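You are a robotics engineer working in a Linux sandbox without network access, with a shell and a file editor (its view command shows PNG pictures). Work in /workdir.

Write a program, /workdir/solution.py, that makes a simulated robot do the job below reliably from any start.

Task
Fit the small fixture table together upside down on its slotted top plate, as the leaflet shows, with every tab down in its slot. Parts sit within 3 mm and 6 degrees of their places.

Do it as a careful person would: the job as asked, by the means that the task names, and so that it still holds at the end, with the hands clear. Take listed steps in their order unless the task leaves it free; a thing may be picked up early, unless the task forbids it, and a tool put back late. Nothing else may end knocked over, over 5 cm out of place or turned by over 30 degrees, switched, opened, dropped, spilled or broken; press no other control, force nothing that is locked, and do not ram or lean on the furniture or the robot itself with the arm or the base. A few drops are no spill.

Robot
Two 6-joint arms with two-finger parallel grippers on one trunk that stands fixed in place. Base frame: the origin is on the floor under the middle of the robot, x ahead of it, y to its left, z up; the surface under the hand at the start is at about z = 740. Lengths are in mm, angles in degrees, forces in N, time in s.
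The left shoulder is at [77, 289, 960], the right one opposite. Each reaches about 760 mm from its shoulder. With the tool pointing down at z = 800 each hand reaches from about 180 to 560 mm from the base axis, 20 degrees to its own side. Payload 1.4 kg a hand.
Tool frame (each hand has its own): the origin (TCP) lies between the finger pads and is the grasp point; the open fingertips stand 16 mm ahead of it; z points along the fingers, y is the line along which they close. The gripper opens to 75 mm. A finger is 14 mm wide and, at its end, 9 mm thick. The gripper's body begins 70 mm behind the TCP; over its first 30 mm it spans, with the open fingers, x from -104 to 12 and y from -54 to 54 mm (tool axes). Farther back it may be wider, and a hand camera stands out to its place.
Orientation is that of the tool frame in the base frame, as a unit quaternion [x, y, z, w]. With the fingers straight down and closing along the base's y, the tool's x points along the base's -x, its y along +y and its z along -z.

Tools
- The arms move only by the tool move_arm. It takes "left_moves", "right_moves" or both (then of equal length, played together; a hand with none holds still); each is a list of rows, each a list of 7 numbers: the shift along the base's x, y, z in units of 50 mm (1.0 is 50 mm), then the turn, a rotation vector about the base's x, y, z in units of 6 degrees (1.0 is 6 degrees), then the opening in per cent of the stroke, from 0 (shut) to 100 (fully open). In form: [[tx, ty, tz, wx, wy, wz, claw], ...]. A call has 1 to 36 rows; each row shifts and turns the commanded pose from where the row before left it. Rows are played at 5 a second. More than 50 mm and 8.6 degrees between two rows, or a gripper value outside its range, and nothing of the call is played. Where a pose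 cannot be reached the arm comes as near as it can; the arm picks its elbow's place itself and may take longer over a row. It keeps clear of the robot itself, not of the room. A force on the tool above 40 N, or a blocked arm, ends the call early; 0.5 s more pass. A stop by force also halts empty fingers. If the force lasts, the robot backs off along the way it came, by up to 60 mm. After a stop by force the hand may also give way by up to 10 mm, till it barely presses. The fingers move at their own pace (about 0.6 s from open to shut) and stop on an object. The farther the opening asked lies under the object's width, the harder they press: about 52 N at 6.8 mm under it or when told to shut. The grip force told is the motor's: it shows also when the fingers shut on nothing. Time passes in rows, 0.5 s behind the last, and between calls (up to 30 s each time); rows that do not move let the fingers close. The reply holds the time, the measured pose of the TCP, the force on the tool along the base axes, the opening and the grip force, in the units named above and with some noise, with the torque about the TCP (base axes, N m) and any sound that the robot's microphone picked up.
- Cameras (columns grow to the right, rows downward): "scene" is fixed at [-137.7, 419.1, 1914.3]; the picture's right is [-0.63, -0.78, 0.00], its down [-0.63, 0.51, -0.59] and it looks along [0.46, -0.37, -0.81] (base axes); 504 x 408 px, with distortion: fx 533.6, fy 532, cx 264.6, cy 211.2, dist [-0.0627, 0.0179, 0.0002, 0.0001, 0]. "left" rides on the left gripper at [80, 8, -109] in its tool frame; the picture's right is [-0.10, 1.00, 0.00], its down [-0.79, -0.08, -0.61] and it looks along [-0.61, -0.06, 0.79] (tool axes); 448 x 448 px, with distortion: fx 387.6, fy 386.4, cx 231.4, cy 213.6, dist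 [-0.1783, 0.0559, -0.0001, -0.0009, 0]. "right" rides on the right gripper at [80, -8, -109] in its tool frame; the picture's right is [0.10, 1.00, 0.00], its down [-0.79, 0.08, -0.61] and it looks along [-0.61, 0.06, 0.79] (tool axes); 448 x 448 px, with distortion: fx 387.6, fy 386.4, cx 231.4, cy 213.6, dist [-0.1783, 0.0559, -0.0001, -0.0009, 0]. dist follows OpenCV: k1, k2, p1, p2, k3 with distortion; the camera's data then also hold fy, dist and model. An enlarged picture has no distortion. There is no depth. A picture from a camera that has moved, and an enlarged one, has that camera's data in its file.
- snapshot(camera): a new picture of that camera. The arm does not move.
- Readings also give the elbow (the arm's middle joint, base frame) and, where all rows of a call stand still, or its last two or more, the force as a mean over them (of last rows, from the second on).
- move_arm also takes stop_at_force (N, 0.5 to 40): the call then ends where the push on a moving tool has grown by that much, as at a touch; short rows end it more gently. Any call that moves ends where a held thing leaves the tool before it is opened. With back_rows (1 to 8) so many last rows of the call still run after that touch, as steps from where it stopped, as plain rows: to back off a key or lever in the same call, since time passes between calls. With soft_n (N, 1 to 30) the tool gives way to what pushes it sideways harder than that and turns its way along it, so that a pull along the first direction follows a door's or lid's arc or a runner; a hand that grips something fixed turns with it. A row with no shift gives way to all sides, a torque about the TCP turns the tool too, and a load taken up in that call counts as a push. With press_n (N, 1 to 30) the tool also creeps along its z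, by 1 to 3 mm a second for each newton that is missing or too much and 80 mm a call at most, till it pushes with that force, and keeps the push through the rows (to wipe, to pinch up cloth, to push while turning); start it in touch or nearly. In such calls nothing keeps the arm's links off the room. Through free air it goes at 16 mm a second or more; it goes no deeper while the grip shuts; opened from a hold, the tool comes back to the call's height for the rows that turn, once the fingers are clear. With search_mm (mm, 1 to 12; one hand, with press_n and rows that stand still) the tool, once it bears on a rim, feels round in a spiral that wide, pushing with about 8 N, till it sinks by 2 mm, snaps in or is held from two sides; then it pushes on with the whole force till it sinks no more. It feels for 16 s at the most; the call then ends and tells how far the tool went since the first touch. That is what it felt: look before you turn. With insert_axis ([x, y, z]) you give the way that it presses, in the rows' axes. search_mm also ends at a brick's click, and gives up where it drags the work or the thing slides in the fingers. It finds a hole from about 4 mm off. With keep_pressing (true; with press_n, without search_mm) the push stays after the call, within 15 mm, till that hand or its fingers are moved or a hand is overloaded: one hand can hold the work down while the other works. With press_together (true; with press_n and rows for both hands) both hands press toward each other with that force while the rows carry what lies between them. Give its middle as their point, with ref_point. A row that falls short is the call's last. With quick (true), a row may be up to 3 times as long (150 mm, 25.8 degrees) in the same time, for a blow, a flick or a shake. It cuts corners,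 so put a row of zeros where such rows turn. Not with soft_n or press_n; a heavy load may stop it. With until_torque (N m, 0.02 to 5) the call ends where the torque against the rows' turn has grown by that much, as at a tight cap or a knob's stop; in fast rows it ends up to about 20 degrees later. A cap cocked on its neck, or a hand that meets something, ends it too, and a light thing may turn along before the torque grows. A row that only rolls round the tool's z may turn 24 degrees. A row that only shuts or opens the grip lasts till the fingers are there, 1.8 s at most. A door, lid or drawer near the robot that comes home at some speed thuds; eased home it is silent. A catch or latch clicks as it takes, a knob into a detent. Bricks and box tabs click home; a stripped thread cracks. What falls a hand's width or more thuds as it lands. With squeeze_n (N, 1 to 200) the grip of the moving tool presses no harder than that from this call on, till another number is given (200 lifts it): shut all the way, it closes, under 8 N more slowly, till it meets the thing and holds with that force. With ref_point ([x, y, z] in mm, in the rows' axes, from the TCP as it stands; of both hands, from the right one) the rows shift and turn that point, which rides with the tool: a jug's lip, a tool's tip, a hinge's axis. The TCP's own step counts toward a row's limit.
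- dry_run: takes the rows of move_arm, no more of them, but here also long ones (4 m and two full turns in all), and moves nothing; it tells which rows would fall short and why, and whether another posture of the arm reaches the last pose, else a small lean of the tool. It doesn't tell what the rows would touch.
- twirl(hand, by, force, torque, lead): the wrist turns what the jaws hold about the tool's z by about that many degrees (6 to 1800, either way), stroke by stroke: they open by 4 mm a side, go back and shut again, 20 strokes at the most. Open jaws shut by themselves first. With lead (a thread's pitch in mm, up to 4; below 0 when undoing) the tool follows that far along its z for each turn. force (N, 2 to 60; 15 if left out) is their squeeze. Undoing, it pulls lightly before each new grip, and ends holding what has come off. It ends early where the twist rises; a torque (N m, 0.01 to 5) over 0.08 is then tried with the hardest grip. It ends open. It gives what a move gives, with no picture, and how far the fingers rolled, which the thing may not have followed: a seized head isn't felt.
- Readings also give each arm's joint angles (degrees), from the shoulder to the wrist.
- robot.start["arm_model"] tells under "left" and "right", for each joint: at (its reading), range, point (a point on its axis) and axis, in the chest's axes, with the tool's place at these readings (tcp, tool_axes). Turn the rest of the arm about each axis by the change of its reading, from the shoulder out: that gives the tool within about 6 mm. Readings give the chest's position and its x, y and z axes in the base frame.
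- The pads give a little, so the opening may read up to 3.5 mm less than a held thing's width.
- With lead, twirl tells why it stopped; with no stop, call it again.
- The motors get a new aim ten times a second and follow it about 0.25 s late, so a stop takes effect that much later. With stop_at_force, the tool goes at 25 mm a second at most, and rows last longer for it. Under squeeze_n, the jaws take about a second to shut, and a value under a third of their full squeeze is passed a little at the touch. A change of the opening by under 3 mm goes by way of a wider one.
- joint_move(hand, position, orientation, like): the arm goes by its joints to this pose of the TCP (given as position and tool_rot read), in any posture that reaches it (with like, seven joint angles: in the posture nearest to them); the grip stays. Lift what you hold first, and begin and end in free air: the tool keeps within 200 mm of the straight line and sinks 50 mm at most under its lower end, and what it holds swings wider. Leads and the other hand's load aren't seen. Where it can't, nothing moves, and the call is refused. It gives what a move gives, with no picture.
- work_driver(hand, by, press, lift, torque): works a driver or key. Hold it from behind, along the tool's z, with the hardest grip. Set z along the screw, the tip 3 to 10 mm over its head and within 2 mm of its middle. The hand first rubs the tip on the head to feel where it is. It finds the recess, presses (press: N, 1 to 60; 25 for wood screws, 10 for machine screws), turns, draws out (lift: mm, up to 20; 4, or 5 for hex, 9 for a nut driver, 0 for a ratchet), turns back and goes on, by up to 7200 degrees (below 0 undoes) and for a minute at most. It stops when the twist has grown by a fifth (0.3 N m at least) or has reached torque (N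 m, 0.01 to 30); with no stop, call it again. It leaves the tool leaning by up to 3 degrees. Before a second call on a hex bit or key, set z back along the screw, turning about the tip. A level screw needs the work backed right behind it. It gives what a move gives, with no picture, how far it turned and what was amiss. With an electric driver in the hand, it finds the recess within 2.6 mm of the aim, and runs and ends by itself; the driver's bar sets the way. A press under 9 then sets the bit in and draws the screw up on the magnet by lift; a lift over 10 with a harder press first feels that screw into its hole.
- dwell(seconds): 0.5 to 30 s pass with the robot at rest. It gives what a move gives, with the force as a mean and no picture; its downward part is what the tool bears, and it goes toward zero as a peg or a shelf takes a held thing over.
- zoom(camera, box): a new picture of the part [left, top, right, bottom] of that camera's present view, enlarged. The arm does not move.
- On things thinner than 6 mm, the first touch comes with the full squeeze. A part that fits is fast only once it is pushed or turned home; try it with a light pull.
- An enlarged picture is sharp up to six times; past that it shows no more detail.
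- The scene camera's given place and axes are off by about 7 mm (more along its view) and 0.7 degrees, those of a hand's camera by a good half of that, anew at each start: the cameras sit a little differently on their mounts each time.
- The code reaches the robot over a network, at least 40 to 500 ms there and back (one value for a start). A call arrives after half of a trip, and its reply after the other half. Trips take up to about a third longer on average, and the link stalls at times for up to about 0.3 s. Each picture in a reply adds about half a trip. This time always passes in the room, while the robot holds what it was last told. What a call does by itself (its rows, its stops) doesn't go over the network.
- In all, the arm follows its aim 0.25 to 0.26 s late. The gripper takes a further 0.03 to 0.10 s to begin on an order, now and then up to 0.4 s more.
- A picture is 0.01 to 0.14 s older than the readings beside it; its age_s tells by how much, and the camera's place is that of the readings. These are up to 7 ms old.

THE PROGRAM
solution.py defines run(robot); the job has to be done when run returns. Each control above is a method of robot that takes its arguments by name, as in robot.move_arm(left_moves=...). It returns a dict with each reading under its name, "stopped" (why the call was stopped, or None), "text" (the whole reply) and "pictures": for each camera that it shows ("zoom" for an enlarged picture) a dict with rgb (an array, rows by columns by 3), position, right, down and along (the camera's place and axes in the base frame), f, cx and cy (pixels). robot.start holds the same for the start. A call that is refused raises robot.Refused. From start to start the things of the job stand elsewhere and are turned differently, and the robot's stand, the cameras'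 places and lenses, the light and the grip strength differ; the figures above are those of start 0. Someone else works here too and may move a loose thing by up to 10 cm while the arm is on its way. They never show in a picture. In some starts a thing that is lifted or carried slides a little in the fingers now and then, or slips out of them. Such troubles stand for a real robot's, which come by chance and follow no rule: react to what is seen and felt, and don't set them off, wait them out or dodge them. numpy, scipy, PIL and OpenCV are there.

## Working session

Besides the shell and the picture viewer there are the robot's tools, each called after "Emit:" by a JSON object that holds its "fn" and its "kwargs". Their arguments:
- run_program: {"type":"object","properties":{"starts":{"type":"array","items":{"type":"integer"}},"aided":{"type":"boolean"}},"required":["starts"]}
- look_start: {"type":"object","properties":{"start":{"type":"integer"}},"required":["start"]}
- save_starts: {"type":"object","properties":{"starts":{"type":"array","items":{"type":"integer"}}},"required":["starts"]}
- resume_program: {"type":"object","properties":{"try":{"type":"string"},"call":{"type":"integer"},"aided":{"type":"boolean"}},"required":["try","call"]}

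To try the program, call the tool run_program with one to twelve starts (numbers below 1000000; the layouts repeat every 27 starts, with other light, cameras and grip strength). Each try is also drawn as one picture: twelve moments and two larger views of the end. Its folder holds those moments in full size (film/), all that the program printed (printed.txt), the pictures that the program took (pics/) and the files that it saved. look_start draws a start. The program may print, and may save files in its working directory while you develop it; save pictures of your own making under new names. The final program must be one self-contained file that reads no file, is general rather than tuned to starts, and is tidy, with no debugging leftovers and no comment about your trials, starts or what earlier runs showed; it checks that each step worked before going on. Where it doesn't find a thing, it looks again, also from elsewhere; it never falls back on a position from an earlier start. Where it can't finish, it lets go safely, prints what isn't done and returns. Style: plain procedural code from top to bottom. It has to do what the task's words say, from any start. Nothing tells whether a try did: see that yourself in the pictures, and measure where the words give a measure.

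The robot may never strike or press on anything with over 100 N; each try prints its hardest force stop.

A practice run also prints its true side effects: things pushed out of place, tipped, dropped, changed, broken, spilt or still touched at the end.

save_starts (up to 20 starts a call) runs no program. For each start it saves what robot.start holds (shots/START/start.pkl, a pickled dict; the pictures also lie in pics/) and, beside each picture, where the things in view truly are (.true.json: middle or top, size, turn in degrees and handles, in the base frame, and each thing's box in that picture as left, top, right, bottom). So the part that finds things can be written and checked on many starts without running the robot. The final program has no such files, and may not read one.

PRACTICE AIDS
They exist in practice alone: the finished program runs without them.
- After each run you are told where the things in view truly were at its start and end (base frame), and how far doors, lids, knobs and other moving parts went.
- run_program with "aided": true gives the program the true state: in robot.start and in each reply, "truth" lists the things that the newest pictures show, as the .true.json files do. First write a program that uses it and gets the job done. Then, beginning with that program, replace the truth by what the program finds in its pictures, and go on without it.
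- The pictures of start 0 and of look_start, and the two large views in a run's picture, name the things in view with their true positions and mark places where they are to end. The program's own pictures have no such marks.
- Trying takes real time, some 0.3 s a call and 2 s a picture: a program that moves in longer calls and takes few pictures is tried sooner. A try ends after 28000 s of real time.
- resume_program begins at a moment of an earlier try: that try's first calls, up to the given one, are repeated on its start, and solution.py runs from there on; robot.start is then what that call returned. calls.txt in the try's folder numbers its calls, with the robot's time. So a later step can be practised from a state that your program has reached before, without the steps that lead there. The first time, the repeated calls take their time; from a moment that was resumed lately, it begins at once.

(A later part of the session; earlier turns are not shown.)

```bash
cd /workdir; cat src/10_base.py src/20_vision.py src/25_find.py
```

```text
import itertools

import cv2
import numpy as np
from scipy.ndimage import gaussian_filter1d, map_coordinates
from scipy.optimize import least_squares, linear_sum_assignment
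from scipy.spatial.transform import Rotation

# ---------------------------------------------------------------- the kit (mm)
# Plate frame: origin in the middle of its upper face, y along its long side.
# Sheet frame: origin in the middle of the upper edge, x along the sheet, z up.
# Leg frame: origin in the middle of the upper rim.
BENCH = 740.0
PLATE = (170.0, 250.0, 6.0)
THICK, BODY, TAB, SLOT = 4.8, 35.5, 5.5, 5.2
RACK_TOP, GROOVE = BENCH + 47.5, 13.5  # the upper edge of a sheet in its rack, and how deep it stands in it
LEG, LEG_HIGH, LEG_WALL = 32.0, 90.0, 2.5
RIB_X, APRON_X, END_Y = 38.65, 76.06, 116.11
CROSS_Y = (-78.67, -26.22, 26.22, 78.67)
CELL_X, CELL_Y, HOLE_Y, HOLE_R = 57.35, 97.39, 52.45, 8.05
SHEETS = {
    "long rib": dict(length=227.0, tab_at=HOLE_Y, tab=22.0, notches=CROSS_Y,
                     places=[(x, 0.0, 90.0) for x in (-RIB_X, RIB_X)]),
    "cross rib": dict(length=147.0, tab_at=CELL_X, tab=16.0, notches=(),
                      places=[(0.0, y, 0.0) for y in CROSS_Y]),
    "long apron": dict(length=227.0, tab_at=HOLE_Y, tab=30.0, notches=(),
                       places=[(x, 0.0, 90.0) for x in (-APRON_X, APRON_X)]),
    "short apron": dict(length=157.0, tab_at=24.05, tab=24.0, notches=(),
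                        places=[(0.0, y, 0.0) for y in (-END_Y, END_Y)]),
}
HOLES = np.array([(x, y) for x in (-CELL_X, 0, CELL_X) for y in (-HOLE_Y, 0, HOLE_Y)]
                 + [(0, -CELL_Y), (0, CELL_Y)])
KINDS = [*SHEETS, "leg"]  # in the leaflet's order
MASS = {"long rib": 0.3, "cross rib": 0.2, "long apron": 0.29, "short apron": 0.21, "leg": 0.2}

HANDS = ("left", "right")
WIDE_OPEN = 75.0
JOINTS = [0, 1, 3, 4, 5, 6]
STIFFNESS = np.array([80.0, 80.0, 80.0, 10.0, 10.0, 10.0])  # of the joints, N m / rad
BENT = 44.0  # an elbow that is straighter than this has to move slowly for the readings to hold
# Ways to grip: how far the hand leans over the part, and how far from its middle it holds it.
GRIPS = [(tilt, 0.0) for tilt in (5, 12, 20, 28, 35, 42, 48)]
LONG_GRIPS = GRIPS[:5] + [(tilt, HOLE_Y) for tilt in (20, 28, 35, 42, 48)]
TRAVEL_HEIGHT = BENCH + 125.0
# Sections of a finger: tool z, its x from and to, and its thickness.
FINGER = np.array([(-62, -103, 7, 29), (-45, -80, 7, 24), (-25, -52, 6, 15), (-10, -35, 6, 9), (0, -24, 6, 7), (16, -7, 6, 3)])
FINGERTIPS = np.array([(6.0, -39.0, 16.0), (6.0, 39.0, 16.0)])


class Mishap(Exception):
    """A step did not go as it should."""


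# ---------------------------------------------------------------- poses
def turn(x):
    """Pose from a shift (mm) and a rotation vector (degrees)."""
    T = np.eye(4)
    T[:3, :3] = cv2.Rodrigues(np.radians(np.array(x[3:6], float)))[0]
    T[:3, 3] = x[:3]
    return T


def shift(x, y, z, yaw=0.0):
    return turn([x, y, z, 0, 0, yaw])


def twist(T):
    """Shift and rotation vector of a pose."""
    return np.r_[T[:3, 3], Rotation.from_matrix(T[:3, :3]).as_rotvec(degrees=True)]


def inv(T):
    out = np.eye(4)
    out[:3, :3] = T[:3, :3].T
    out[:3, 3] = -T[:3, :3].T @ T[:3, 3]
    return out


def carry(T, points):
    return np.asarray(points, float) @ T[:3, :3].T + T[:3, 3]


def yaw_of(T):
    return np.degrees(np.arctan2(T[1, 0], T[0, 0]))


def level(T, z):
    """The pose T set upright at the height z."""
    return shift(T[0, 3], T[1, 3], z, yaw_of(T))


def grid(*sides, step=7.0):
    """Points that fill a box given by the two ends of each of its sides."""
    ticks = [np.linspace(a, b, int(np.ceil((b - a) / step)) + 1) for a, b in sides]
    return np.stack(np.meshgrid(*ticks), -1).reshape(-1, 3)


def frame(axes, origin):
    T = np.eye(4)
    u, _, vt = np.linalg.svd(np.column_stack(axes))
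    T[:3, :3] = u @ vt
    T[:3, 3] = origin
    return T


def tool_pose(x, y, z, yaw=0.0, tilt=0.0):
    """Fingers down, leaning by tilt towards the heading yaw; they close across it."""
    return shift(x, y, z, yaw) @ turn([0, 0, 0, 0, 180 - tilt, 0])


def read_pose(reply, side):
    T = np.eye(4)
    T[:3, :3] = Rotation.from_quat(reply[side + "_tool_rot"]).as_matrix()
    T[:3, 3] = reply[side + "_position"]
    return T


def camera_pose(pic):
    return frame([pic["right"], pic["down"], pic["along"]], pic["position"])


# ---------------------------------------------------------------- arm model
# Unknown errors of an arm: joint zeros, give of the joints under load, place of the arm's base,
# seat of the camera. The numbers are how large each is expected to be (degrees and mm).
ERROR_SPREAD = np.r_[[2.5] * 6, [1.5] * 4, 5, 5, 3, 0.5, 0.5, 0.5, 2.5, 2.5, 5.5, 0.3, 0.3, 0.3]


def make_arm(start, side):
    model, chest = start["arm_model"][side], np.array(start["chest position"])
    axes = np.array(model["axis"])[JOINTS]
    pose = read_pose(start, side)
    arm = dict(side=side, at=np.array(model["at"])[JOINTS], range=np.array(model["range"])[JOINTS],
               points=np.array(model["point"])[JOINTS] + chest,
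               axes=axes / np.linalg.norm(axes, axis=1)[:, None],
               home=frame(model["tool_axes"], model["tcp"] + chest),
               mount=inv(pose) @ camera_pose(start["pictures"][side]),
               opening=WIDE_OPEN, errors=np.zeros(len(ERROR_SPREAD)), sights=[], tips=None, held=None, parked=False)
    arm["aim"] = inverse(arm, pose)
    return arm


def forward(arm, q):
    """Tool pose as read, and a point and the axis of each joint, at the joint angles q."""
    M, points, axes = np.eye(4), [], []
    for p, w, angle in zip(arm["points"], arm["axes"], np.radians(q - arm["at"])):
        points.append(M[:3, :3] @ p + M[:3, 3])
        axes.append(M[:3, :3] @ w)
        E = np.eye(4)
        E[:3, :3] = cv2.Rodrigues(w * angle)[0]
        E[:3, 3] = p - E[:3, :3] @ p
        M = M @ E
    return M @ arm["home"], np.array(points), np.array(axes)


def inverse(arm, T):
    """Joint angles at which the tool is read at T, with the elbow up, or None."""
    heading, sign = bearing(arm, carry(T, [-44, 0, -200])), arm["axes"][0][2]
    roll = (heading - yaw_of(T)) % 360 - 180
    q = np.array([sign * heading, 45, 65, 65, 90, sign * np.clip(roll, -115, 115)])
    for _ in range(20):
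        F, points, axes = forward(arm, q)
        miss = np.r_[T[:3, 3] - F[:3, 3], 200 * cv2.Rodrigues(T[:3, :3] @ F[:3, :3].T)[0][:, 0]]
        if np.abs(miss).max() < 0.02:
            return q
        J = np.vstack([np.cross(axes, F[:3, 3] - points).T, 200 * axes.T])
        step = np.degrees(np.linalg.solve(J.T @ J + 25 * np.eye(6), J.T @ miss))
        q = q + step * min(1, 20 / np.abs(step).max())
        q[2] = max(q[2], 15)
    return None


def bearing(arm, point):
    """The heading from the arm's base to a point."""
    way = np.asarray(point)[:2] - arm["points"][0][:2]
    return np.degrees(np.arctan2(way[1], way[0]))


def joint_load(arm, q):
    """How much the hand and what it holds weigh on the four middle joints."""
    T, points, axes = forward(arm, q)
    mass = MASS[arm["held"]["kind"]] if arm["held"] else 0.0
    levers = [np.cross(carry(T, c) - points, [0, 0, -1]) for c in ([-44, 0, -120], [0, 0, 10])]
    return ((levers[0] + 0.25 * mass * levers[1]) * axes).sum(1)[1:5] / 400


def model_pose(arm, q, load, errors):
    give = np.r_[0, (errors[6:10] + [0.5, 2, 2, 0.5]) * load, 0]
    base = shift(*arm["points"][0])
    return base @ turn(errors[10:16]) @ inv(base) @ forward(arm, q + errors[:6] + give)[0]


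def true_pose(arm, q):
    """Where the tool truly is when its joints read q."""
    return model_pose(arm, q, joint_load(arm, q), arm["errors"])


def true_mount(arm):
    return arm["mount"] @ turn(arm["errors"][16:])


def joints_for(arm, T):
    """What the joints have to read for the tool to be truly at T, or None."""
    q = inverse(arm, shift(*(20 * (arm["points"][1] - T[:3, 3]) / np.linalg.norm(arm["points"][1] - T[:3, 3]))) @ T)
    for _ in range(3):
        if q is not None:
            q = inverse(arm, forward(arm, q)[0] @ inv(true_pose(arm, q)) @ T)
    return q


def slack(arm, q):
    """How far the arm is from its limits (degrees or mm): the joints' ends, a stretched elbow, its own shoulder."""
    if q is None:
        return -99.0
    low = np.maximum(arm["range"][:, 0], [-180, -180, 25, -180, -180, -180])
    T, points, _ = forward(arm, q)
    return min((q - low).min(), (arm["range"][:, 1] - q).min(), np.linalg.norm(carry(T, [90, 0, -120]) - points[1]) - 74)


def at_ease(arm, T):
    """Whether the arm holds the tool pose T with room to spare and a well bent elbow."""
    q = joints_for(arm, T)
    return slack(arm, q) > 4 and q[2] > BENT - 5


# ---------------------------------------------------------------- pictures
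def project(pic, points):
    """Pixels of points given in the camera's frame."""
    depth = np.maximum(points[..., 2], 1.0)
    x, y = np.clip(points[..., 0] / depth, -1.3, 1.3), np.clip(points[..., 1] / depth, -1.3, 1.3)
    k1, k2, p1, p2, k3 = pic.get("dist", np.zeros(5))
    r2 = x * x + y * y
    gain = 1 + r2 * (k1 + r2 * (k2 + r2 * k3))
    u = x * gain + 2 * p1 * x * y + p2 * (r2 + 2 * x * x)
    v = y * gain + 2 * p2 * x * y + p1 * (r2 + 2 * y * y)
    return np.stack([pic["f"] * u + pic["cx"], pic.get("fy", pic["f"]) * v + pic["cy"]], -1)


def rays(pic, pixels):
    """Directions, in the camera's frame, in which these pixels look."""
    K = np.array([[pic["f"], 0, pic["cx"]], [0, pic.get("fy", pic["f"]), pic["cy"]], [0, 0, 1]])
    flat = cv2.undistortPoints(np.array(pixels, float).reshape(-1, 1, 2), K, np.array(pic.get("dist", np.zeros(5))))
    return np.c_[flat[:, 0], np.ones(len(flat))]


def on_plane(pic, camera, pixels, z):
    """Points at the height z that these pixels show."""
    way = rays(pic, pixels) @ camera[:3, :3].T
    return camera[:3, 3] + way * ((z - camera[2, 3]) / np.minimum(way[:, 2], -1e-3))[:, None]


def sample(image, pixels, order=1):
    return map_coordinates(image, [pixels[..., 1], pixels[..., 0]], order=order, mode="nearest")


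def gripper_mask(arm, pic, opening):
    """The pixels that the gripper hides from its own camera."""
    mask = np.zeros(pic["rgb"].shape[:2], np.uint8)
    to_camera = inv(true_mount(arm))
    solids = [[(x, y, z) for x in (-20, 8) for y in np.linspace(-1, 1, 8) * max(54, opening / 2 + 30) for z in (-61, -85)]]
    for s in (-1, 1):
        for low, high in zip(FINGER[:-1], FINGER[1:]):
            solids.append([(x, s * (opening / 2 + y), z) for z, back, front, thick in (low, high)
                           for x in (back, front) for y in (0, thick)])
    for corners in solids:
        pixels = project(pic, carry(to_camera, corners))
        cv2.fillConvexPoly(mask, cv2.convexHull(pixels.round().astype(np.int32)), 1)
    return cv2.dilate(mask, np.ones((9, 9), np.uint8)) > 0


def prepare(pic, arm, opening):
    """Adds the smoothed colours, their gradients and the gripper's mask to a picture."""
    colours = cv2.GaussianBlur(np.sqrt(pic["rgb"].astype(np.float32) + 10), (0, 0), 0.7) * 20
    pic["colours"] = np.moveaxis(colours, 2, 0)
    soft = cv2.GaussianBlur(colours, (0, 0), 1.3)
    gx, gy = cv2.Sobel(soft, -1, 1, 0) / 8, cv2.Sobel(soft, -1, 0, 1) / 8
    pic["slopes"] = np.dstack([gx[..., 0], gy[..., 0], (gx * gx).mean(2), (gx * gy).mean(2), (gy * gy).mean(2)])
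    pic["hidden"] = gripper_mask(arm, pic, opening) if arm else np.zeros(colours.shape[:2], bool)
    return pic


# ---------------------------------------------------------------- edge models
# An edge model has a row for each point on an edge: the point, the edge's direction, the way
# across it, and 1 where the picture is known to get brighter that way (else 0).
def line(a, b, across, step, signed=0):
    a, b = np.array(a, float), np.array(b, float)
    length = np.linalg.norm(b - a)
    count = max(2, int(round(length / step)))
    share = (np.arange(count) + 0.5) / count
    return np.c_[a + share[:, None] * (b - a), np.tile(np.r_[(b - a) / length, across, signed], (count, 1))]


def rectangle(x, y, z, long_x, long_y, step, outward=1, signed=0, trim=0.8):
    a, b, rows = long_x / 2, long_y / 2, []
    for s in (-1, 1):
        rows.append(line((x + s * a, y - b + trim, z), (x + s * a, y + b - trim, z), (s * outward, 0, 0), step, signed))
        rows.append(line((x - a + trim, y + s * b, z), (x + a - trim, y + s * b, z), (0, s * outward, 0), step, signed))
    return np.vstack(rows)


def moved(T, model):
    return np.c_[carry(T, model[:, :3]), model[:, 3:6] @ T[:3, :3].T, model[:, 6:9] @ T[:3, :3].T, model[:, 9]]


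def plate_model():
    rows = [rectangle(0, 0, 0, *PLATE[:2], 9, outward=-1, signed=1)]
    for sheet in SHEETS.values():
        for x, y, yaw in sheet["places"]:
            for s in (-1, 1):
                slot = rectangle(s * sheet["tab_at"], 0, 0, sheet["tab"] + 0.4, SLOT, 5, signed=1, trim=1.2)
                rows.append(moved(shift(x, y, 0, yaw), slot))
    for x, y in HOLES:
        for angle in np.arange(12) * np.pi / 6:
            c, s = np.cos(angle), np.sin(angle)
            rows.append([[x + HOLE_R * c, y + HOLE_R * s, 0, -s, c, 0, c, s, 0, 1]])
    return np.vstack(rows)


PLATE_MODEL = plate_model()


def top_model(kind, step=4):
    """The outline of a part's upper face."""
    if kind == "leg":
        return np.vstack([rectangle(0, 0, 0, LEG, LEG, step / 2, outward=-1, trim=3.5),
                          rectangle(0, 0, 0, LEG - 2 * LEG_WALL, LEG - 2 * LEG_WALL, step / 2, signed=1, trim=2)])
    sheet = SHEETS[kind]
    cuts = [-sheet["length"] / 2] + [x + s * (SLOT / 2 + 1.0) for x in sheet["notches"] for s in (-1, 1)]
    cuts.append(sheet["length"] / 2)
    return np.vstack([rectangle((a + b) / 2, 0, 0, b - a, 4.6 if sheet["notches"] else 5.1, step, outward=-1, trim=1.0)
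                      for a, b in zip(cuts[::2], cuts[1::2])])


def box_of(kind, T):
    """A part as a box: the pose of its middle and its half sizes."""
    size = (LEG, LEG, LEG_HIGH) if kind == "leg" else (SHEETS[kind]["length"], THICK, BODY)
    return T @ shift(0, 0, -size[2] / 2), np.array(size) / 2


def unblocked(points, eye, boxes, margin=1.2):
    """Which points the eye sees past these boxes."""
    free = np.ones(len(points), bool)
    for T, half in boxes:
        a, b = carry(inv(T), points), carry(inv(T), eye)
        with np.errstate(divide="ignore", invalid="ignore"):
            t = (np.array([-1, 1])[:, None, None] * (half + margin) - a) / (b - a)
        free &= np.maximum(t.min(0).max(1), 0) > np.minimum(t.max(0).min(1), 1)
    return free


def in_sight(pic, pixels, border=4):
    rows, columns = pic["hidden"].shape
    inside = (pixels >= border).all(-1) & (pixels < [columns - border, rows - border]).all(-1)
    return inside & ~sample(pic["hidden"], pixels, 0)


def edge_pixels(pic, T, model):
    """Pixels of a model at the pose T (camera frame), the normals there, and how the pixels follow the pose."""
< truncated lines 358-407 >
...eft."""
    weights = np.diag(1 / np.array(spread, float) ** 2)
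    for reach in reaches:
        pixels, normal, follow = edge_pixels(pic, T, model)
        seen = in_sight(pic, pixels)
        if seen.sum() < 4:
            return prior, 0.0, 0, np.array(spread, float)
        miss, found = find_edges(pic, pixels[seen], normal[seen], model[seen, 9], reach)
        J = np.einsum("ij,ijk->ik", normal[seen], follow[seen])
        x, back = np.zeros(6), twist(inv(T) @ prior)
        for scale in (reach / 2, reach / 4, 0.5, 0.5):
            w = found / (1 + ((miss - J @ x) / scale) ** 2) / 0.8 ** 2
            H = J.T @ (w[:, None] * J) + weights
            x = np.linalg.solve(H, J.T @ (w * miss) + weights @ back)
        T = T @ turn(x)
    good = found & (np.abs(miss - J @ x) < 1.0)
    return T, good.mean(), int(good.sum()), np.sqrt(np.diag(np.linalg.inv(H)))


def span(reach, step):
    return np.arange(-reach, reach + step / 2, step) if reach else [0.0]


# ---------------------------------------------------------------- finding things
def lay_flat(pic, z, step, channel):
    """One colour of a picture laid on the level z (rows along y), what of it is seen, and its first corner."""
    camera = pic["camera"]
    spots = on_plane(pic, camera, np.mgrid[0:449:16, 0:449:16].reshape(2, -1).T, z)
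    spots = spots[np.linalg.norm(spots - camera[:3, 3], axis=1) < 620]
    low, high = spots.min(0)[:2], spots.max(0)[:2]
    y, x = np.mgrid[low[1]:high[1]:step, low[0]:high[0]:step]
    pixels = project(pic, carry(inv(camera), np.dstack([x, y, np.full_like(x, z)])))
    values = cv2.remap(pic["colours"][channel], pixels.astype(np.float32), None, cv2.INTER_LINEAR,
                       borderMode=cv2.BORDER_REPLICATE)
    return values, in_sight(pic, pixels), low


def band_pass(image, seen, fine, coarse):
    weight = seen.astype(np.float32)
    near, far = (cv2.GaussianBlur(image * weight, (0, 0), s) / (cv2.GaussianBlur(weight, (0, 0), s) + 1e-3)
                 for s in (fine, coarse))
    return (near - far) * weight


def plate_pattern(yaw, step, size):
    """The plate seen from above: 1 on the steel, 0 in its openings and around it."""
    y, x = (np.mgrid[:3 * size, :3 * size] - (3 * size - 1) / 2) * step / 3
    c, s = np.cos(np.radians(yaw)), np.sin(np.radians(yaw))
    x, y = np.abs(c * x + s * y), np.abs(c * y - s * x)
    steel = (x < PLATE[0] / 2) & (y < PLATE[1] / 2)
    for a, b in HOLES[(HOLES >= 0).all(1)]:
        steel &= np.hypot(x - a, y - b) > HOLE_R
    for sheet in SHEETS.values():
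        for a, b, turned in sheet["places"]:
            along, across = (y, x - a) if turned else (x, y - b)
            steel &= (np.abs(along - sheet["tab_at"]) > sheet["tab"] / 2) | (np.abs(across) > SLOT / 2)
    return cv2.resize(steel.astype(np.float32), (size, size), interpolation=cv2.INTER_AREA)


def find_plate(pic):
    """The plate's pose in the camera's frame, or None."""
    step, size = 2.5, 131
    red, seen, low = lay_flat(pic, BENCH + PLATE[2], step, 0)
    marks = np.pad(np.tanh(band_pass(red, seen, 1, 4) / 12), size // 2)
    pattern, guesses = band_pass(plate_pattern(0, step, size), np.ones((size, size)), 1.3, 4), []
    for yaw, scale in itertools.product(range(0, 180, 4), (0.94, 1, 1.06)):
        turned = cv2.warpAffine(pattern, cv2.getRotationMatrix2D((size // 2, size // 2), -yaw, scale), (size, size))
        _, score, _, at = cv2.minMaxLoc(cv2.matchTemplate(marks, turned, cv2.TM_CCORR))
        guesses.append((score / scale, yaw, scale, at))
    for _, yaw, scale, at in sorted(guesses, reverse=True)[:6]:
        T = inv(pic["camera"]) @ shift(*(low + step * np.array(at)), BENCH + PLATE[2], yaw)
        T[:3, 3] /= scale
        T = search(pic, T, PLATE_MODEL[::2], [span(3, 1.5), span(3, 1.5), span(8, 8), span(4, 4), span(4, 4), span(2, 2)])
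        T, share, count, _ = refine(pic, T, PLATE_MODEL, T, [20, 20, 20, 5, 5, 5], (6, 5, 4, 3, 2, 2))
        if share > 0.7 and count > 130:
            return T
    return None


def find_fingertips(arm, pics):
    """Directions in which the camera sees the open fingers' tips; the fingers stay dark in all pictures."""
    bright, tips = cv2.GaussianBlur(np.max([pic["rgb"].max(2) for pic in pics], 0), (0, 0), 0.7), []
    expected = project(pics[0], carry(inv(arm["mount"]), FINGERTIPS))
    for u, v in expected.round().astype(int) - 40:
        patch = bright[v:v + 111, u:u + 81]
        dark = patch < 0.6 * np.percentile(patch, 6) + 0.4 * np.percentile(patch[:12], 10)
        labels = cv2.connectedComponents(cv2.morphologyEx(np.uint8(dark), cv2.MORPH_OPEN, np.ones((3, 3))))[1]
        finger = labels == np.bincount(labels[-1], dark[-1]).argmax()
        row = finger.any(1).argmax()
        if not 0 < row < 85 or finger[row + 2].sum() > 14:
            return None
        tips.append((u + np.flatnonzero(finger[row + 2]).mean(), v + row - 0.5))
    apart = np.diff(tips, axis=0) - np.diff(expected, axis=0)
    return rays(pics[0], tips)[:, :2] if (np.abs(apart) < [28, 7]).all() else None


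def peaks(score, least, apart):
    """Rows and columns of the highest places of a map, best first."""
    tops = (score > least) & (score == cv2.dilate(score, np.ones(apart, np.uint8)))
    return sorted(zip(*np.nonzero(tops)), key=lambda at: -score[at])


def fit_top(pic, kind, T, reach, boxes=(), height=1.5):
    """Fits a part's upper face near the pose T. Returns its pose and the share of its outline that was met."""
    model = top_model(kind)
    model = model[unblocked(carry(T, model[:, :3]), pic["camera"][:3, 3], boxes)]
    prior = inv(pic["camera"]) @ T
    if in_sight(pic, project(pic, carry(prior, model[:, :3]))).sum() < 0.5 * len(top_model(kind)):
        return None, 0.0
    if kind == "leg":
        spans, spread = [span(reach, 1), span(reach, 1), [0], [0], [0], span(6, 3)], [5, 5, height, 0.3, 0.3, 10]
    else:
        spans, spread = [[0], span(reach, 0.5), [0], [0], [0], span(1.5, 0.5)], [3, 5, height, 0.2, 0.3, 3]
    seen, share, _, _ = refine(pic, search(pic, prior, model, spans), model, prior, spread, (2, 2, 2))
    return pic["camera"] @ seen, share


def leg_guesses(pic):
    """Places where a picture shows something like the bright rim and the dark mouth of a leg."""
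    step, size = 1.6, 25
    blue, seen, low = lay_flat(pic, BENCH + LEG_HIGH, step, 2)
    blue = np.log(cv2.GaussianBlur(blue, (0, 0), 0.6))
    y, x = (np.mgrid[:size, :size] - size // 2) * step
    yaws, scores = range(0, 90, 10), []
    for yaw in np.radians(yaws):
        sides = []
        for angle in yaw + np.arange(4) * np.pi / 2:
            out, along = x * np.cos(angle) + y * np.sin(angle), y * np.cos(angle) - x * np.sin(angle)
            rim, mouth = ((np.abs(out - at) < 1.3) & (np.abs(along) < at - 2) for at in (LEG / 2 - 1.2, LEG / 2 - 6.5))
            sides.append(cv2.filter2D(blue, -1, np.float32(rim / rim.sum() - mouth / mouth.sum())))
        scores.append(np.min(sides, 0))
    best = np.max(scores, 0) * cv2.erode(seen.astype(np.uint8), np.ones((17, 17), np.uint8), borderValue=0)
    return [(best[at], shift(*(low + step * np.array(at[::-1])), BENCH + LEG_HIGH, yaws[np.argmax(scores, 0)[at]]))
            for at in peaks(best, 0.16, (17, 17))[:8]]


def leg_is_plain(pic, T):
    """Whether the picture shows an even, dark body under the rim at T."""
    eye = carry(inv(T), pic["camera"][:3, 3])
    axis = np.abs(eye[:2]).argmax()
    face = grid((np.sign(eye[axis]) * LEG / 2,) * 2, (-9, 9), (-70, -12), step=4)[:, [axis, 1 - axis, 2]]
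    pixels = project(pic, carry(inv(pic["camera"]) @ T, face))
    red = sample(pic["colours"][0], pixels[in_sight(pic, pixels)])
    return len(red) < 10 or np.percentile(red, 80) < 1.16 * np.percentile(red, 20)


def nearest_views(pics, point, count):
    """The pictures that show a point from nearest."""
    seeing = [pic for pic in pics if in_sight(pic, project(pic, carry(inv(pic["camera"]), [point])), 10)[0]]
    return sorted(seeing, key=lambda pic: np.linalg.norm(pic["camera"][:3, 3] - point))[:count]


def find_legs(pics):
    """The poses of the legs that stand on the bench in these pictures, the surest first."""
    legs = []
    guesses = [guess for pic in pics for guess in leg_guesses(pic) if leg_is_plain(pic, guess[1])]
    for _, T in sorted(guesses, key=lambda guess: -guess[0]):
        if all(np.linalg.norm(T[:2, 3] - leg[:2, 3]) > LEG - 4 for leg in legs):
            boxes = [box_of("leg", leg) for leg in legs]
            fits = [fit_top(pic, "leg", T, 5, boxes) for pic in nearest_views(pics, T[:3, 3], 3)]
            fits = sorted([fit for fit in fits if fit[0] is not None], key=lambda fit: -fit[1])
            if fits and fits[0][1] > 0.6 and np.mean([fit[1] for fit in fits]) > 0.5:
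                legs.append(level(fits[0][0], BENCH + LEG_HIGH))
    return legs


def ridge(image, step):
    """By what share a strip as wide as a sheet, running along the rows, outshines both its sides."""
    middle, apart = cv2.blur(image, (3, 2 * int(1.5 / step) + 1)), int(round(6 / step))
    return 1 - np.maximum(np.roll(middle, apart, 0), np.roll(middle, -apart, 0)) / np.maximum(middle, 1)


def sheet_guesses(pic):
    """Places where a picture shows a long bright strip at the height of a sheet in its rack."""
    step = 2.0
    blue, seen, low = lay_flat(pic, RACK_TOP, step, 2)
    size, guesses = int(np.hypot(*blue.shape)), []
    seen = cv2.erode(seen.astype(np.uint8), np.ones((7, 7), np.uint8), borderValue=0)
    for yaw in range(-88, 90, 4):
        A = cv2.getRotationMatrix2D((blue.shape[1] / 2, blue.shape[0] / 2), yaw, 1)
        A[:, 2] += (size - np.array(blue.shape[::-1])) / 2
        strips = np.clip(ridge(cv2.warpAffine(blue, A, (size, size)), step), -0.05, 0.25)
        score = cv2.blur(strips * cv2.warpAffine(seen, A, (size, size)), (int(80 / step), 1))
        for row, column in peaks(score, 0.13, (7, 61)):
            spot = cv2.invertAffineTransform(A) @ [column, row, 1]
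            guesses.append((score[row, column], shift(*(low + step * spot), RACK_TOP, yaw)))
    return guesses


def strip_profile(pic, T, boxes):
    """The bright strip near the pose T: its pose, and its brightness along it (NaN where it can't be told)."""
    across, along = np.mgrid[-20:21, -240:241]
    points = carry(T, np.dstack([along, across, 0 * along]))
    pixels = project(pic, carry(inv(pic["camera"]), points))
    seen = in_sight(pic, pixels[20]) & (np.linalg.norm(points[20] - pic["camera"][:3, 3], axis=1) < 700)
    seen &= unblocked(points[20], pic["camera"][:3, 3], boxes, 5)
    core = seen & (np.abs(along[0]) < 60)
    if core.sum() < 50:
        return None, None
    patch = sample(pic["colours"][2], pixels)
    strips, columns = np.clip(ridge(patch, 1), -0.05, 0.4), np.arange(481)
    lines = list(itertools.product(span(6, 0.5), span(0.05, 0.005)))
    rows = np.array([20 + offset + slope * along[0] for offset, slope in lines])
    scores = map_coordinates(strips, [rows, columns + 0 * rows], order=1)
    best = (np.maximum(scores, 0) * seen * np.exp(-(along[0] / 120) ** 2)).sum(1).argmax()
    red, blue = (map_coordinates(image, [rows[best], columns], order=1) for image in (sample(pic["colours"][0], pixels), patch))
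    if np.median(scores[best][core]) < 0.16 or np.median((blue / red)[core]) < 0.815:  # wood is not grey
        return None, np.where(seen, 0.0, np.nan)
    middle, left, right = (np.mean([map_coordinates(patch, [rows[best] + side + d, columns], order=1, mode="nearest")
                                    for d in (-1, 0, 1)], 0) for side in (0, -6, 6))
    top = np.percentile(middle[core], 60)
    seen &= np.minimum(left, right) < 0.9 * top
    return T @ shift(0, lines[best][0], 0, np.degrees(lines[best][1])), np.where(seen, np.minimum(middle / top, 1.08), np.nan)


def sheet_scores(profile):
    """How well each kind of sheet, with its middle at each place, explains a strip's brightness."""
    scores = []
    for sheet in SHEETS.values():
        half = sheet["length"] / 2
        score = np.convolve(np.nan_to_num(np.clip(profile - 0.85, -0.2, 0.05)), np.ones(int(sheet["length"])), "same") / 25
        for s in (-1, 1):
            inside, outside = (np.mean([np.roll(profile, -int(s * (half + side * d))) for d in (1.5, 2.5, 3.5, 4.5)], 0)
                               for side in (-1, 1))
            score += np.nan_to_num(np.minimum(inside - outside, 0.2))
        for x in sheet["notches"]:
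            notch, beside = (np.mean([np.roll(profile, -int(round(x + d))) for d in ds], 0)
                             for ds in ((-2, -1, 0, 1, 2), (-10, -8, 8, 10)))
            score += np.nan_to_num(np.minimum(beside - notch, 0.15) - 0.03)
        scores.append(score)
    return cv2.blur(np.array(scores), (3, 1))


def find_sheets(pics, boxes):
    """The sheets that stand in their racks in these pictures: for each, its score and pose as each kind."""
    sheets, tried = [], []
    for _, T in sorted([guess for pic in pics for guess in sheet_guesses(pic)], key=lambda guess: -guess[0]):
        if any((np.abs(carry(inv(other), T[:3, 3])[:2]) < [reach, 22]).all() for other, reach in tried):
            continue
        views = [(np.linalg.norm(pic["camera"][:3, 3] - T[:3, 3]), *strip_profile(pic, T, boxes))
                 for pic in nearest_views(pics, T[:3, 3], 4)]
        views = [view for view in views if view[2] is not None]
        good = [view for view in views if view[1] is not None]
        tried.append((T, 40))
        if good and 2 * len(good) >= len(views) + (len(views) == 2):
            scores = sum(sheet_scores(profile) / distance ** 3 for distance, _, profile in good)
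            scores = scores[:, 150:331] / sum(1 / view[0] ** 3 for view in good)
            if scores.max() > 0.2:
                sheets.append({kind: (row.max(), good[0][1] @ shift(row.argmax() - 90, 0, 0)) for kind, row in zip(SHEETS, scores)})
                kind = list(SHEETS)[scores.max(1).argmax()]
                tried.append((sheets[-1][kind][1], SHEETS[kind]["length"] / 2 + 40))
    return sheets


def sort_sheets(sheets, kinds):
    """Gives these kinds to the sheets that suit them best. Returns the kinds and poses of those that were found."""
    scores = np.array([[sheet[kind][0] for kind in kinds] for sheet in sheets]).reshape(len(sheets), len(kinds))
    return [(kinds[j], sheets[i][kinds[j]][1]) for i, j in zip(*linear_sum_assignment(-scores))
            if scores[i, j] > max(0.2, max(score for score, _ in sheets[i].values()) - 0.15)]


def place_sheet(pic, kind, expected, boxes):
    """The pose of a sheet that is expected in its rack, or None if the picture doesn't show it there."""
    T, profile = strip_profile(pic, expected, boxes)
    if T is None:
        return None
    scores = dict(zip(SHEETS, sheet_scores(profile)[:, 222:259]))
    if scores[kind].max() < max(0.2, np.max(list(scores.values())) - 0.15):
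        return None
    return T @ shift(scores[kind].argmax() - 18, 0, 0)
```

```bash
cd /workdir; sed -n 132,187p src/20_vision.py; cat src/30_motion.py src/40_survey.py
```

```text
def edge_pixels(pic, T, model):
    """Pixels of a model at the pose T (camera frame), the normals there, and how the pixels follow the pose."""
    points = model[:, :3]
    pixels = project(pic, carry(T, points))
    along = project(pic, carry(T, points + 0.1 * model[:, 3:6])) - pixels
    normal = along[:, ::-1] * [1, -1] / (np.linalg.norm(along, axis=1)[:, None] + 1e-9)
    across = project(pic, carry(T, points + 0.1 * model[:, 6:9])) - pixels
    normal *= np.where((across * normal).sum(1) < 0, -1, 1)[:, None]
    follow = np.stack([project(pic, carry(T @ turn(0.01 * e), points)) - pixels for e in np.eye(6)], 2) / 0.01
    return pixels, normal, follow


def search(pic, T, model, spans):
    """Tries shifts and turns of the model about its origin; spans holds the values for each of the six."""
    pixels, normal, follow = edge_pixels(pic, T, model)
    tries = np.array(list(itertools.product(*spans)), np.float32)
    nx, ny = normal.T.astype(np.float32)
    rows, columns = pic["hidden"].shape
    slopes = np.where(pic["hidden"][..., None], 0, pic["slopes"])
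    slopes[[0, -1]] = slopes[:, [0, -1]] = 0
    scores = []
    for chunk in np.array_split(tries, len(tries) // 500 + 1):
        u = np.clip(pixels[:, 0] + chunk @ follow[:, 0].T + 0.5, 0, columns - 1).astype(int)
        v = np.clip(pixels[:, 1] + chunk @ follow[:, 1].T + 0.5, 0, rows - 1).astype(int)
        g = slopes[v, u]
        either = np.sqrt(np.maximum(g[..., 2] * nx * nx + 2 * g[..., 3] * nx * ny + g[..., 4] * ny * ny, 0))
        sideways = np.sqrt(np.maximum(g[..., 2] + g[..., 4] - either ** 2, 0))
        strength = np.where(model[:, 9] > 0, g[..., 0] * nx + g[..., 1] * ny, either)
        scores.append(np.sqrt(np.clip(strength - sideways, 0, 16)).sum(1))
    return T @ turn(tries[np.concatenate(scores).argmax()])


def find_edges(pic, pixels, normal, signed, reach):
    """How far along each normal the nearest clear edge lies, and whether there is one."""
    steps = np.arange(-reach - 1, reach + 1.01, 0.5)
    spots = pixels[:, None] + steps[None, :, None] * normal[:, None]
    along = normal[:, None, ::-1] * [1, -1]
    profile = np.array([sample(c, spots - along) + sample(c, spots + along) for c in pic["colours"]]) / 2
    slope = 2 * gaussian_filter1d(profile, 1.0, axis=2, order=1, mode="nearest")
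    strength = np.where(signed[:, None] > 0, slope[0], np.sqrt((slope ** 2).mean(0)))
    peaks = (strength[:, 1:-1] >= strength[:, :-2]) & (strength[:, 1:-1] > strength[:, 2:]) & (strength[:, 1:-1] > 2.5)
    merit = peaks * np.sqrt(np.abs(strength[:, 1:-1])) * np.exp(-(steps[1:-1] / reach) ** 2)
    k, i = merit.argmax(1) + 1, np.arange(len(pixels))
    a, b, c = strength[i, k - 1], strength[i, k], strength[i, k + 1]
    return steps[k] + 0.25 * (a - c) / np.minimum(a - 2 * b + c, -1e-6), merit.max(1) > 0


def refine(pic, T, model, prior, spread, reaches=(4, 3, 2, 2)):
    """Pulls the pose T (camera frame) onto the picture's edges, kept near prior by spread.

    Returns the pose, the share of the model's visible points that lie on an edge, their number,
    and how uncertain each of the pose's six numbers is left."""
    weights = np.diag(1 / np.array(spread, float) ** 2)
    for reach in reaches:


# ---------------------------------------------------------------- room for the hand
def hand_points(opening):
    """Points on the fingers, the gripper's body and the camera, in the tool's frame."""
    points = [grid((-104, 12), (-54, 54), (-62, -62), step=12), grid((72, 102), (-21, 21), (-134, -104), step=10),
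              grid((12, 72), (-8, 8), (-112, -112), step=12)]
    for z in np.linspace(FINGER[0, 0], FINGER[-1, 0], 20):
        back, front, thick = (np.interp(z, FINGER[:, 0], FINGER[:, i]) for i in (1, 2, 3))
        finger = grid((back, front), (opening / 2, opening / 2 + thick), (z, z))
        points += [finger, finger * [1, -1, 1]]
    return np.vstack(points)


def part_points(kind):
    """Points on a part, in its own frame."""
    if kind == "leg":
        return grid((-LEG / 2, LEG / 2), (-LEG / 2, LEG / 2), (-LEG_HIGH, 0), step=16)
    return grid((-SHEETS[kind]["length"] / 2, SHEETS[kind]["length"] / 2), (0, 0), (-BODY - TAB, 0), step=10)


def gap(points, boxes):
    """The least distance from the points to the boxes."""
    return min([np.linalg.norm(np.maximum(np.abs(carry(inv(T), points)) - half, 0), axis=1).min()
                for T, half in boxes] + [np.inf])


def in_hand(arm):
    """The held part's pose in the tool's frame."""
    return true_mount(arm) @ arm["held"]["seen"]


def way_up(arm, T, points):
    """Joint angles from the tool pose T straight up, till these points are above all things or the reach ends."""
    way, missing = [], TRAVEL_HEIGHT - carry(T, points)[:, 2].min()
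    for height in np.linspace(0, max(missing, 0), int(max(missing, 0) // 25) + 2 * (missing > 0) + (missing <= 0)):
        q = joints_for(arm, shift(0, 0, height) @ T)
        if way and (slack(arm, q) < 0 or height > 55 and q[2] < BENT - 8):
            break
        way.append(q)
    return way


def lifted(arm, q, points):
    """The joint angles q with the shoulder raised till these points are above all things."""
    q = q.copy()
    while carry(true_pose(arm, q), points)[:, 2].min() < TRAVEL_HEIGHT - 2 and q[1] > -30:
        q[1], q[3] = q[1] - 1, max(q[3], min(q[3] + 1, 82))
    return q


# ---------------------------------------------------------------- moving
def play(job, arm, rows, **options):
    """Plays rows of [shift in mm, turn in degrees] with the arm's present opening."""
    claw = min(100.0, 100 * arm["opening"] / WIDE_OPEN)
    rows = [[*map(float, np.array(row) / [50, 50, 50, 6, 6, 6]), float(claw)] for row in rows]
    for first in range(0, len(rows), 36):
        job["reply"] = job["robot"].move_arm(**{arm["side"] + "_moves": rows[first:first + 36]}, **options)
        if job["reply"]["stopped"]:
            arm["aim"] = joints_now(job, arm)
            raise Mishap(f"the {arm['side']} arm was stopped: {job['reply']['stopped']}")


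def joints_now(job, arm):
    q = inverse(arm, read_pose(job["reply"], arm["side"]))
    return np.array(job["reply"][arm["side"] + "_joint angles"])[JOINTS] if q is None else q


def where(job, arm):
    """The tool's true pose now."""
    return true_pose(arm, joints_now(job, arm))


def opening_now(job, arm):
    return job["reply"][arm["side"] + "_gripper_width"]


def step_between(A, B):
    return np.r_[B[:3, 3] - A[:3, 3], twist(B @ inv(A))[3:]]


def steer(job, arm, keys, rest=0, speed=40):
    """Takes the joints' aim through the keys: joint angles, each with the least number of rows to spend on it."""
    rows, last = [], forward(arm, arm["aim"])[0]
    for q, count in keys:
        start = arm["aim"]
        count = max(count, int(abs(min(q[2], BENT) - min(start[2], BENT)) / 1.3))
        while True:
            poses = [last] + [forward(arm, start + (q - start) * (i + 1) / count)[0] for i in range(count)]
            steps = np.array([step_between(A, B) for A, B in zip(poses, poses[1:])])
            if (np.linalg.norm(steps.reshape(-1, 2, 3), axis=2) <= [speed, 8.4]).all():
                break
            count += 1
        rows += list(steps)
        arm["aim"], last = q, poses[-1]
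    play(job, arm, rows + [np.zeros(6)] * rest)


def loaded(arm, q, force=(0, 0, 0), at=(0, 0, 0), torque=(0, 0, 0)):
    """The aim at which the soft joints rest at q, carry the held part and push with a force at a point of it."""
    T, points, axes = forward(arm, q)
    torques = axes @ torque
    if arm["held"]:
        part = T @ in_hand(arm)
        for point, push in (((0, 0, -18), (0, 0, 9.81 * MASS[arm["held"]["kind"]])), (at, force)):
            torques = torques + np.cross(axes, (carry(part, point) - points) / 1000) @ push
    return q + np.degrees(torques / STIFFNESS)


def aim_for(arm, T, **push):
    q = joints_for(arm, T)
    if slack(arm, q) < -3:
        raise Mishap(f"a pose is out of the {arm['side']} arm's reach")
    return loaded(arm, q, **push)


def settle(job, arm, T, gain=0.6):
    """Learns from an arm that rests in free air how far its aim has to lead for the tool to be at T."""
    arm["aim"] = arm["aim"] - gain * (joints_for(arm, T) - joints_now(job, arm))


def travel(job, arm, T, opening=None):
    """Up, across above all things, and straight down to the tool pose T; the fingers take a new opening up there."""
    opening = arm["opening"] if opening is None else opening
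    points = hand_points(max(opening, opening_now(job, arm)))[::3]
    if arm["held"]:
        points = np.vstack([points, carry(in_hand(arm), part_points(arm["held"]["kind"]))])
    aim_for(arm, T)
    up, down = way_up(arm, where(job, arm), points), way_up(arm, T, points)[::-1]
    up[0] = joints_now(job, arm)
    count = int(np.abs(down[0] - up[-1]).max() // 7) + 2
    across = [lifted(arm, q, points) for q in np.linspace(up[-1], down[0], count)]
    keys = [(loaded(arm, q), 1) for q in up[1:] + across + down]
    if arm["held"]:
        keys[0], keys[-1] = (keys[0][0], 3), (keys[-1][0], 3)
    if opening != arm["opening"] and len(up) > 1:
        steer(job, arm, keys[:len(up)])
        keys = keys[len(up):]
    arm["opening"] = opening
    steer(job, arm, keys, rest=1 if down[-1][2] > BENT else 6)
    settle(job, arm, T)


def set_claw(job, arm, opening):
    arm["opening"] = opening
    play(job, arm, [np.zeros(6)])


def outward(arm):
    return 1 if arm["side"] == "left" else -1


def fan_pose(arm, heading, radius, z, tilt):
    """A tool pose at this distance from the arm's base, facing away from it; the heading counts outward."""
    return shift(*arm["points"][0][:2], 0, outward(arm) * heading) @ tool_pose(radius, 0, z, 0, tilt)


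def park(job, arm):
    if not arm["parked"]:
        travel(job, arm, fan_pose(arm, 40, 260, 980, 0))
    arm["parked"] = True


def take_turn(job, arm):
    """Gets the other arm out of this one's way."""
    for other in job["arms"]:
        if other is not arm:
            park(job, other)
    arm["parked"] = False


def look(job, arm):
    """A picture from the hand, with the joints' readings and the camera's pose by the arm's model."""
    pic = job["robot"].snapshot(camera=arm["side"])["pictures"][arm["side"]]
    prepare(pic, arm, opening_now(job, arm))
    pic["side"], pic["joints"] = arm["side"], inverse(arm, camera_pose(pic) @ inv(arm["mount"]))
    if pic["joints"] is None:
        pic["joints"] = joints_now(job, arm)
    pic["camera"] = true_pose(arm, pic["joints"]) @ true_mount(arm)
    return pic


# ---------------------------------------------------------------- looking round
def within_reach(arm, T):
    """The tool pose T, drawn towards the arm as far as need be."""
    back = shift(0, 0, 0, bearing(arm, T[:3, 3]))[:3, 0]
    for distance in range(0, 300, 15):
        if at_ease(arm, shift(*(-distance * back)) @ T):
            return shift(*(-distance * back)) @ T
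    return None


def fan_views(job, arm, second):
    """Pictures of all the bench that an arm reaches; the second round looks from other places."""
    take_turn(job, arm)
    views = [(heading, 160, 1040, 11) for heading in (20, 0, -20, -40, -60)]
    views += [(heading, 320, 1040, 14) for heading in (-30, -10, 10)]
    views += [(heading, 430, 1000, 18) for heading in (0, -20, -40) if second]
    pics = []
    for heading, radius, z, tilt in views:
        travel(job, arm, fan_pose(arm, heading + 10 * second, radius, z, tilt), WIDE_OPEN if second else 0.0)
        pics.append(look(job, arm))
    return pics


def sight_plate(job, arm, pic):
    """Notes where a picture shows the plate, if it does."""
    seen = find_plate(pic)
    if seen is None:
        return False
    if job["plate"] is None:
        job["plate"] = level(pic["camera"] @ seen, BENCH + PLATE[2])
    if (pic["camera"] @ seen)[:3, 0] @ job["plate"][:3, 0] < 0:
        seen = seen @ shift(0, 0, 0, 180)
    arm["sights"].append((pic["joints"], joint_load(arm, pic["joints"]), seen))
    return True


def forget_sights(job):
    """Has the next survey find the plate anew, as long as it is bare."""
    for arm in job["arms"] if not job["fitted"] else []:
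        arm["sights"] = []


def calibrate(job):
    """Fits the plate's place and both arms' errors to all sights of the plate."""
    def misses(x):
        plate, out = shift(x[0], x[1], BENCH + PLATE[2], x[2]), [x[3:]]
        for arm, errors in zip(job["arms"], x[3:].reshape(2, -1) * ERROR_SPREAD):
            mount = arm["mount"] @ turn(errors[16:])
            if arm["tips"] is not None:
                tips = carry(inv(mount), FINGERTIPS)
                out.append(np.ravel(tips[:, :2] / tips[:, 2:] - arm["tips"]) / 0.002)
            for q, load, seen in arm["sights"]:
                camera = model_pose(arm, q, load, errors) @ mount
                spread = np.array([0.5, 0.5, 0.7, 0.25, 0.25, 0.15]) * max(1, np.linalg.norm(seen[:3, 3]) / 280) ** 2
                out.append(twist(inv(plate) @ camera @ seen) / spread)
        return np.concatenate(out)
    first = np.r_[job["plate"][:2, 3], yaw_of(job["plate"]), np.ravel([arm["errors"] / ERROR_SPREAD for arm in job["arms"]])]
    x = least_squares(misses, first, method="lm", max_nfev=200).x
    if np.abs(misses(x)).max() > 5:
        forget_sights(job)
        raise Mishap("the sights of the plate don't agree")
    job["plate"] = shift(x[0], x[1], BENCH + PLATE[2], x[2])
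    for arm, errors in zip(job["arms"], x[3:].reshape(2, -1) * ERROR_SPREAD):
        arm["errors"] = errors


def study_plate(job, arm):
    """Looks at the plate from several sides, to learn the arm's errors."""
    take_turn(job, arm)
    pics = []
    for heading, back, z, tilt in ((0, 80, 920, 10), (0, 130, 885, 35), (-65, 50, 885, 12), (-30, 40, 885, 28),
                                   (30, 40, 885, 28), (65, 50, 885, 12)):
        middle = job["plate"][:3, 3]
        T = within_reach(arm, shift(*middle[:2], 0, bearing(arm, middle) + heading) @ tool_pose(-back, 0, z, 0, tilt))
        if T is not None:
            travel(job, arm, T, WIDE_OPEN)
            pics.append(look(job, arm))
            if sight_plate(job, arm, pics[-1]) and len(arm["sights"]) < 4:
                calibrate(job)
    if len(pics) > 2:
        arm["tips"] = find_fingertips(arm, pics)
    calibrate(job)


def bare_spots(job, pics):
    """Places on the bench around which some picture shows nothing but the bench's own colour."""
    step = 8
    cells = np.mgrid[150:720:step, -640:640:step].transpose(1, 2, 0)
    points = np.dstack([cells, np.full(cells.shape[:2], BENCH)])
    around = np.abs(carry(inv(job["plate"]), points)[..., :2]) - np.array(PLATE[:2]) / 2
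    around = (around.max(2) > 12) & (around.max(2) < 60)
    bare = np.zeros(cells.shape[:2], bool)
    for side in HANDS:
        views = []
        for pic in [pic for pic in pics if pic["side"] == side]:
            pixels = project(pic, carry(inv(pic["camera"]), points))
            red, green, blue = (np.log(sample(colour, pixels)) for colour in pic["colours"])
            views.append((np.dstack([red - green, blue - green, green / 7]), in_sight(pic, pixels)))
        known = np.vstack([tints[seen & around] for tints, seen in views] + [np.zeros((0, 3))])
        for tints, seen in views if len(known) else []:
            bare |= seen & (np.abs(tints - np.median(known, 0)) < 0.045).all(2)
    disc = cv2.getStructuringElement(cv2.MORPH_ELLIPSE, (11, 11))
    bare = cv2.erode(bare.astype(np.uint8), disc, borderValue=0) > 0
    return cells[::3, ::3][bare[::3, ::3]].astype(float)


def off_plate(job, T):
    return (np.abs(carry(inv(job["plate"]), T[:3, 3])[:2]) > np.array(PLATE[:2]) / 2 + 12).any()


def take_stock(job, pics):
    """Lists the loose parts that these pictures show; True if none is missing."""
    legs = [T for T in find_legs(pics) if off_plate(job, T)]
    legs.sort(key=lambda T: sum(np.linalg.norm(T[:3, 3] - spot) < 20 for spot in job["missed"]))
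    sheets = find_sheets(pics, [box_of("leg", T) for T in legs] + fitted_boxes(job))
    sheets = [sheet for sheet in sheets if off_plate(job, sheet["cross rib"][1])]
    kinds = [kind for kind in SHEETS for _ in free_seats(job, kind)]
    found = [("leg", T) for T in legs[:len(free_seats(job, "leg"))]] + sort_sheets(sheets, kinds)
    complete = len(found) == len(kinds) + len(free_seats(job, "leg"))
    job["loose"] = [part for part in job["loose"] if part["seat"] is not None]
    job["loose"] += [dict(kind=kind, pose=T, seat=None, onward=False) for kind, T in found]
    for part in job["loose"]:
        if part["kind"] != "leg" and part["seat"] is None and all(
                gap([part["pose"][:3, 3]], [box_of("long rib", groove)]) > 15 for groove in job["grooves"]):
            job["grooves"].append(part["pose"])
    job["bare"] = bare_spots(job, pics)
    return complete


def survey(job):
    """Finds the plate and the loose parts, and on the first time the arms' errors."""
    pics = []
    for second in (False, True):
        for arm in sorted(job["arms"], key=lambda arm: arm["parked"]):
            views = fan_views(job, arm, second)
            pics += views
            if len(arm["sights"]) < 5:
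                for pic in views:
                    sight_plate(job, arm, pic)
                if job["plate"] is not None:
                    calibrate(job)
                    study_plate(job, arm)
        if all(len(arm["sights"]) >= 5 for arm in job["arms"]):
            for pic in pics:
                arm = job["arms"][HANDS.index(pic["side"])]
                pic["camera"] = true_pose(arm, pic["joints"]) @ true_mount(arm)
            if take_stock(job, pics) or second:
                return
    raise Mishap("the plate was not found")


def see_plate(job, arm, pic):
    """Sets the plate, with what stands in it, where a picture shows it; False if it doesn't show it well."""
    eye, plate = pic["camera"][:3, 3], level(job["plate"], BENCH + PLATE[2])
    boxes = [box_of(part["kind"], plate @ part["seat"]) for part in job["fitted"]] + loose_boxes(job)
    if arm["held"]:
        boxes.append(box_of(arm["held"]["kind"], pic["camera"] @ arm["held"]["seen"]))
    model = moved(plate, PLATE_MODEL)
    rows = [model[unblocked(model[:, :3], eye, boxes, 2.5)]]
    for i, part in enumerate(job["fitted"]):
        if part["kind"] != "leg":
            top = moved(plate @ part["seat"], top_model(part["kind"], 6))
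            steep = eye[2] - top[:, 2] > 0.14 * np.linalg.norm(eye - top[:, :3], axis=1)
            rows.append(top[steep & unblocked(top[:, :3], eye, boxes[:i] + boxes[i + 1:], -0.3)
                            & unblocked(top[:, :3] + [0, 0, 3], eye, boxes, 2)])
    pivot = shift(*(pic["camera"] @ inv(true_mount(arm)))[:2, 3], BENCH + 25)
    model, prior = moved(inv(pivot), np.vstack(rows)), inv(pic["camera"]) @ pivot
    model = model[in_sight(pic, project(pic, carry(prior, model[:, :3])), -60)]
    for reach, turned, least in ((5, 0, 45), (20, 6, 70)):
        if len(model) < least:
            break
        spans = [span(reach, 1 + reach // 20)] * 2 + [span(2, 2), [0], [0], span(turned, 1.5)]
        seen, share, count, doubt = refine(pic, search(pic, prior, model[::2], spans), model, prior,
                                           [reach, reach, 1.3, 0.25, 0.25, 0.5 + turned])
        NOTE(job, "plate" + "?" * (not (share > 0.6 and count > least and doubt[:3].max() < 1.1)), pic, seen, model, "%.2f %d" % (share, count), twist(inv(prior) @ seen), doubt[:3])
        if share > 0.6 and count > least and doubt[:3].max() < 1.1:
            job["plate"] = pic["camera"] @ seen @ inv(pivot) @ plate
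            return True
    return False
```

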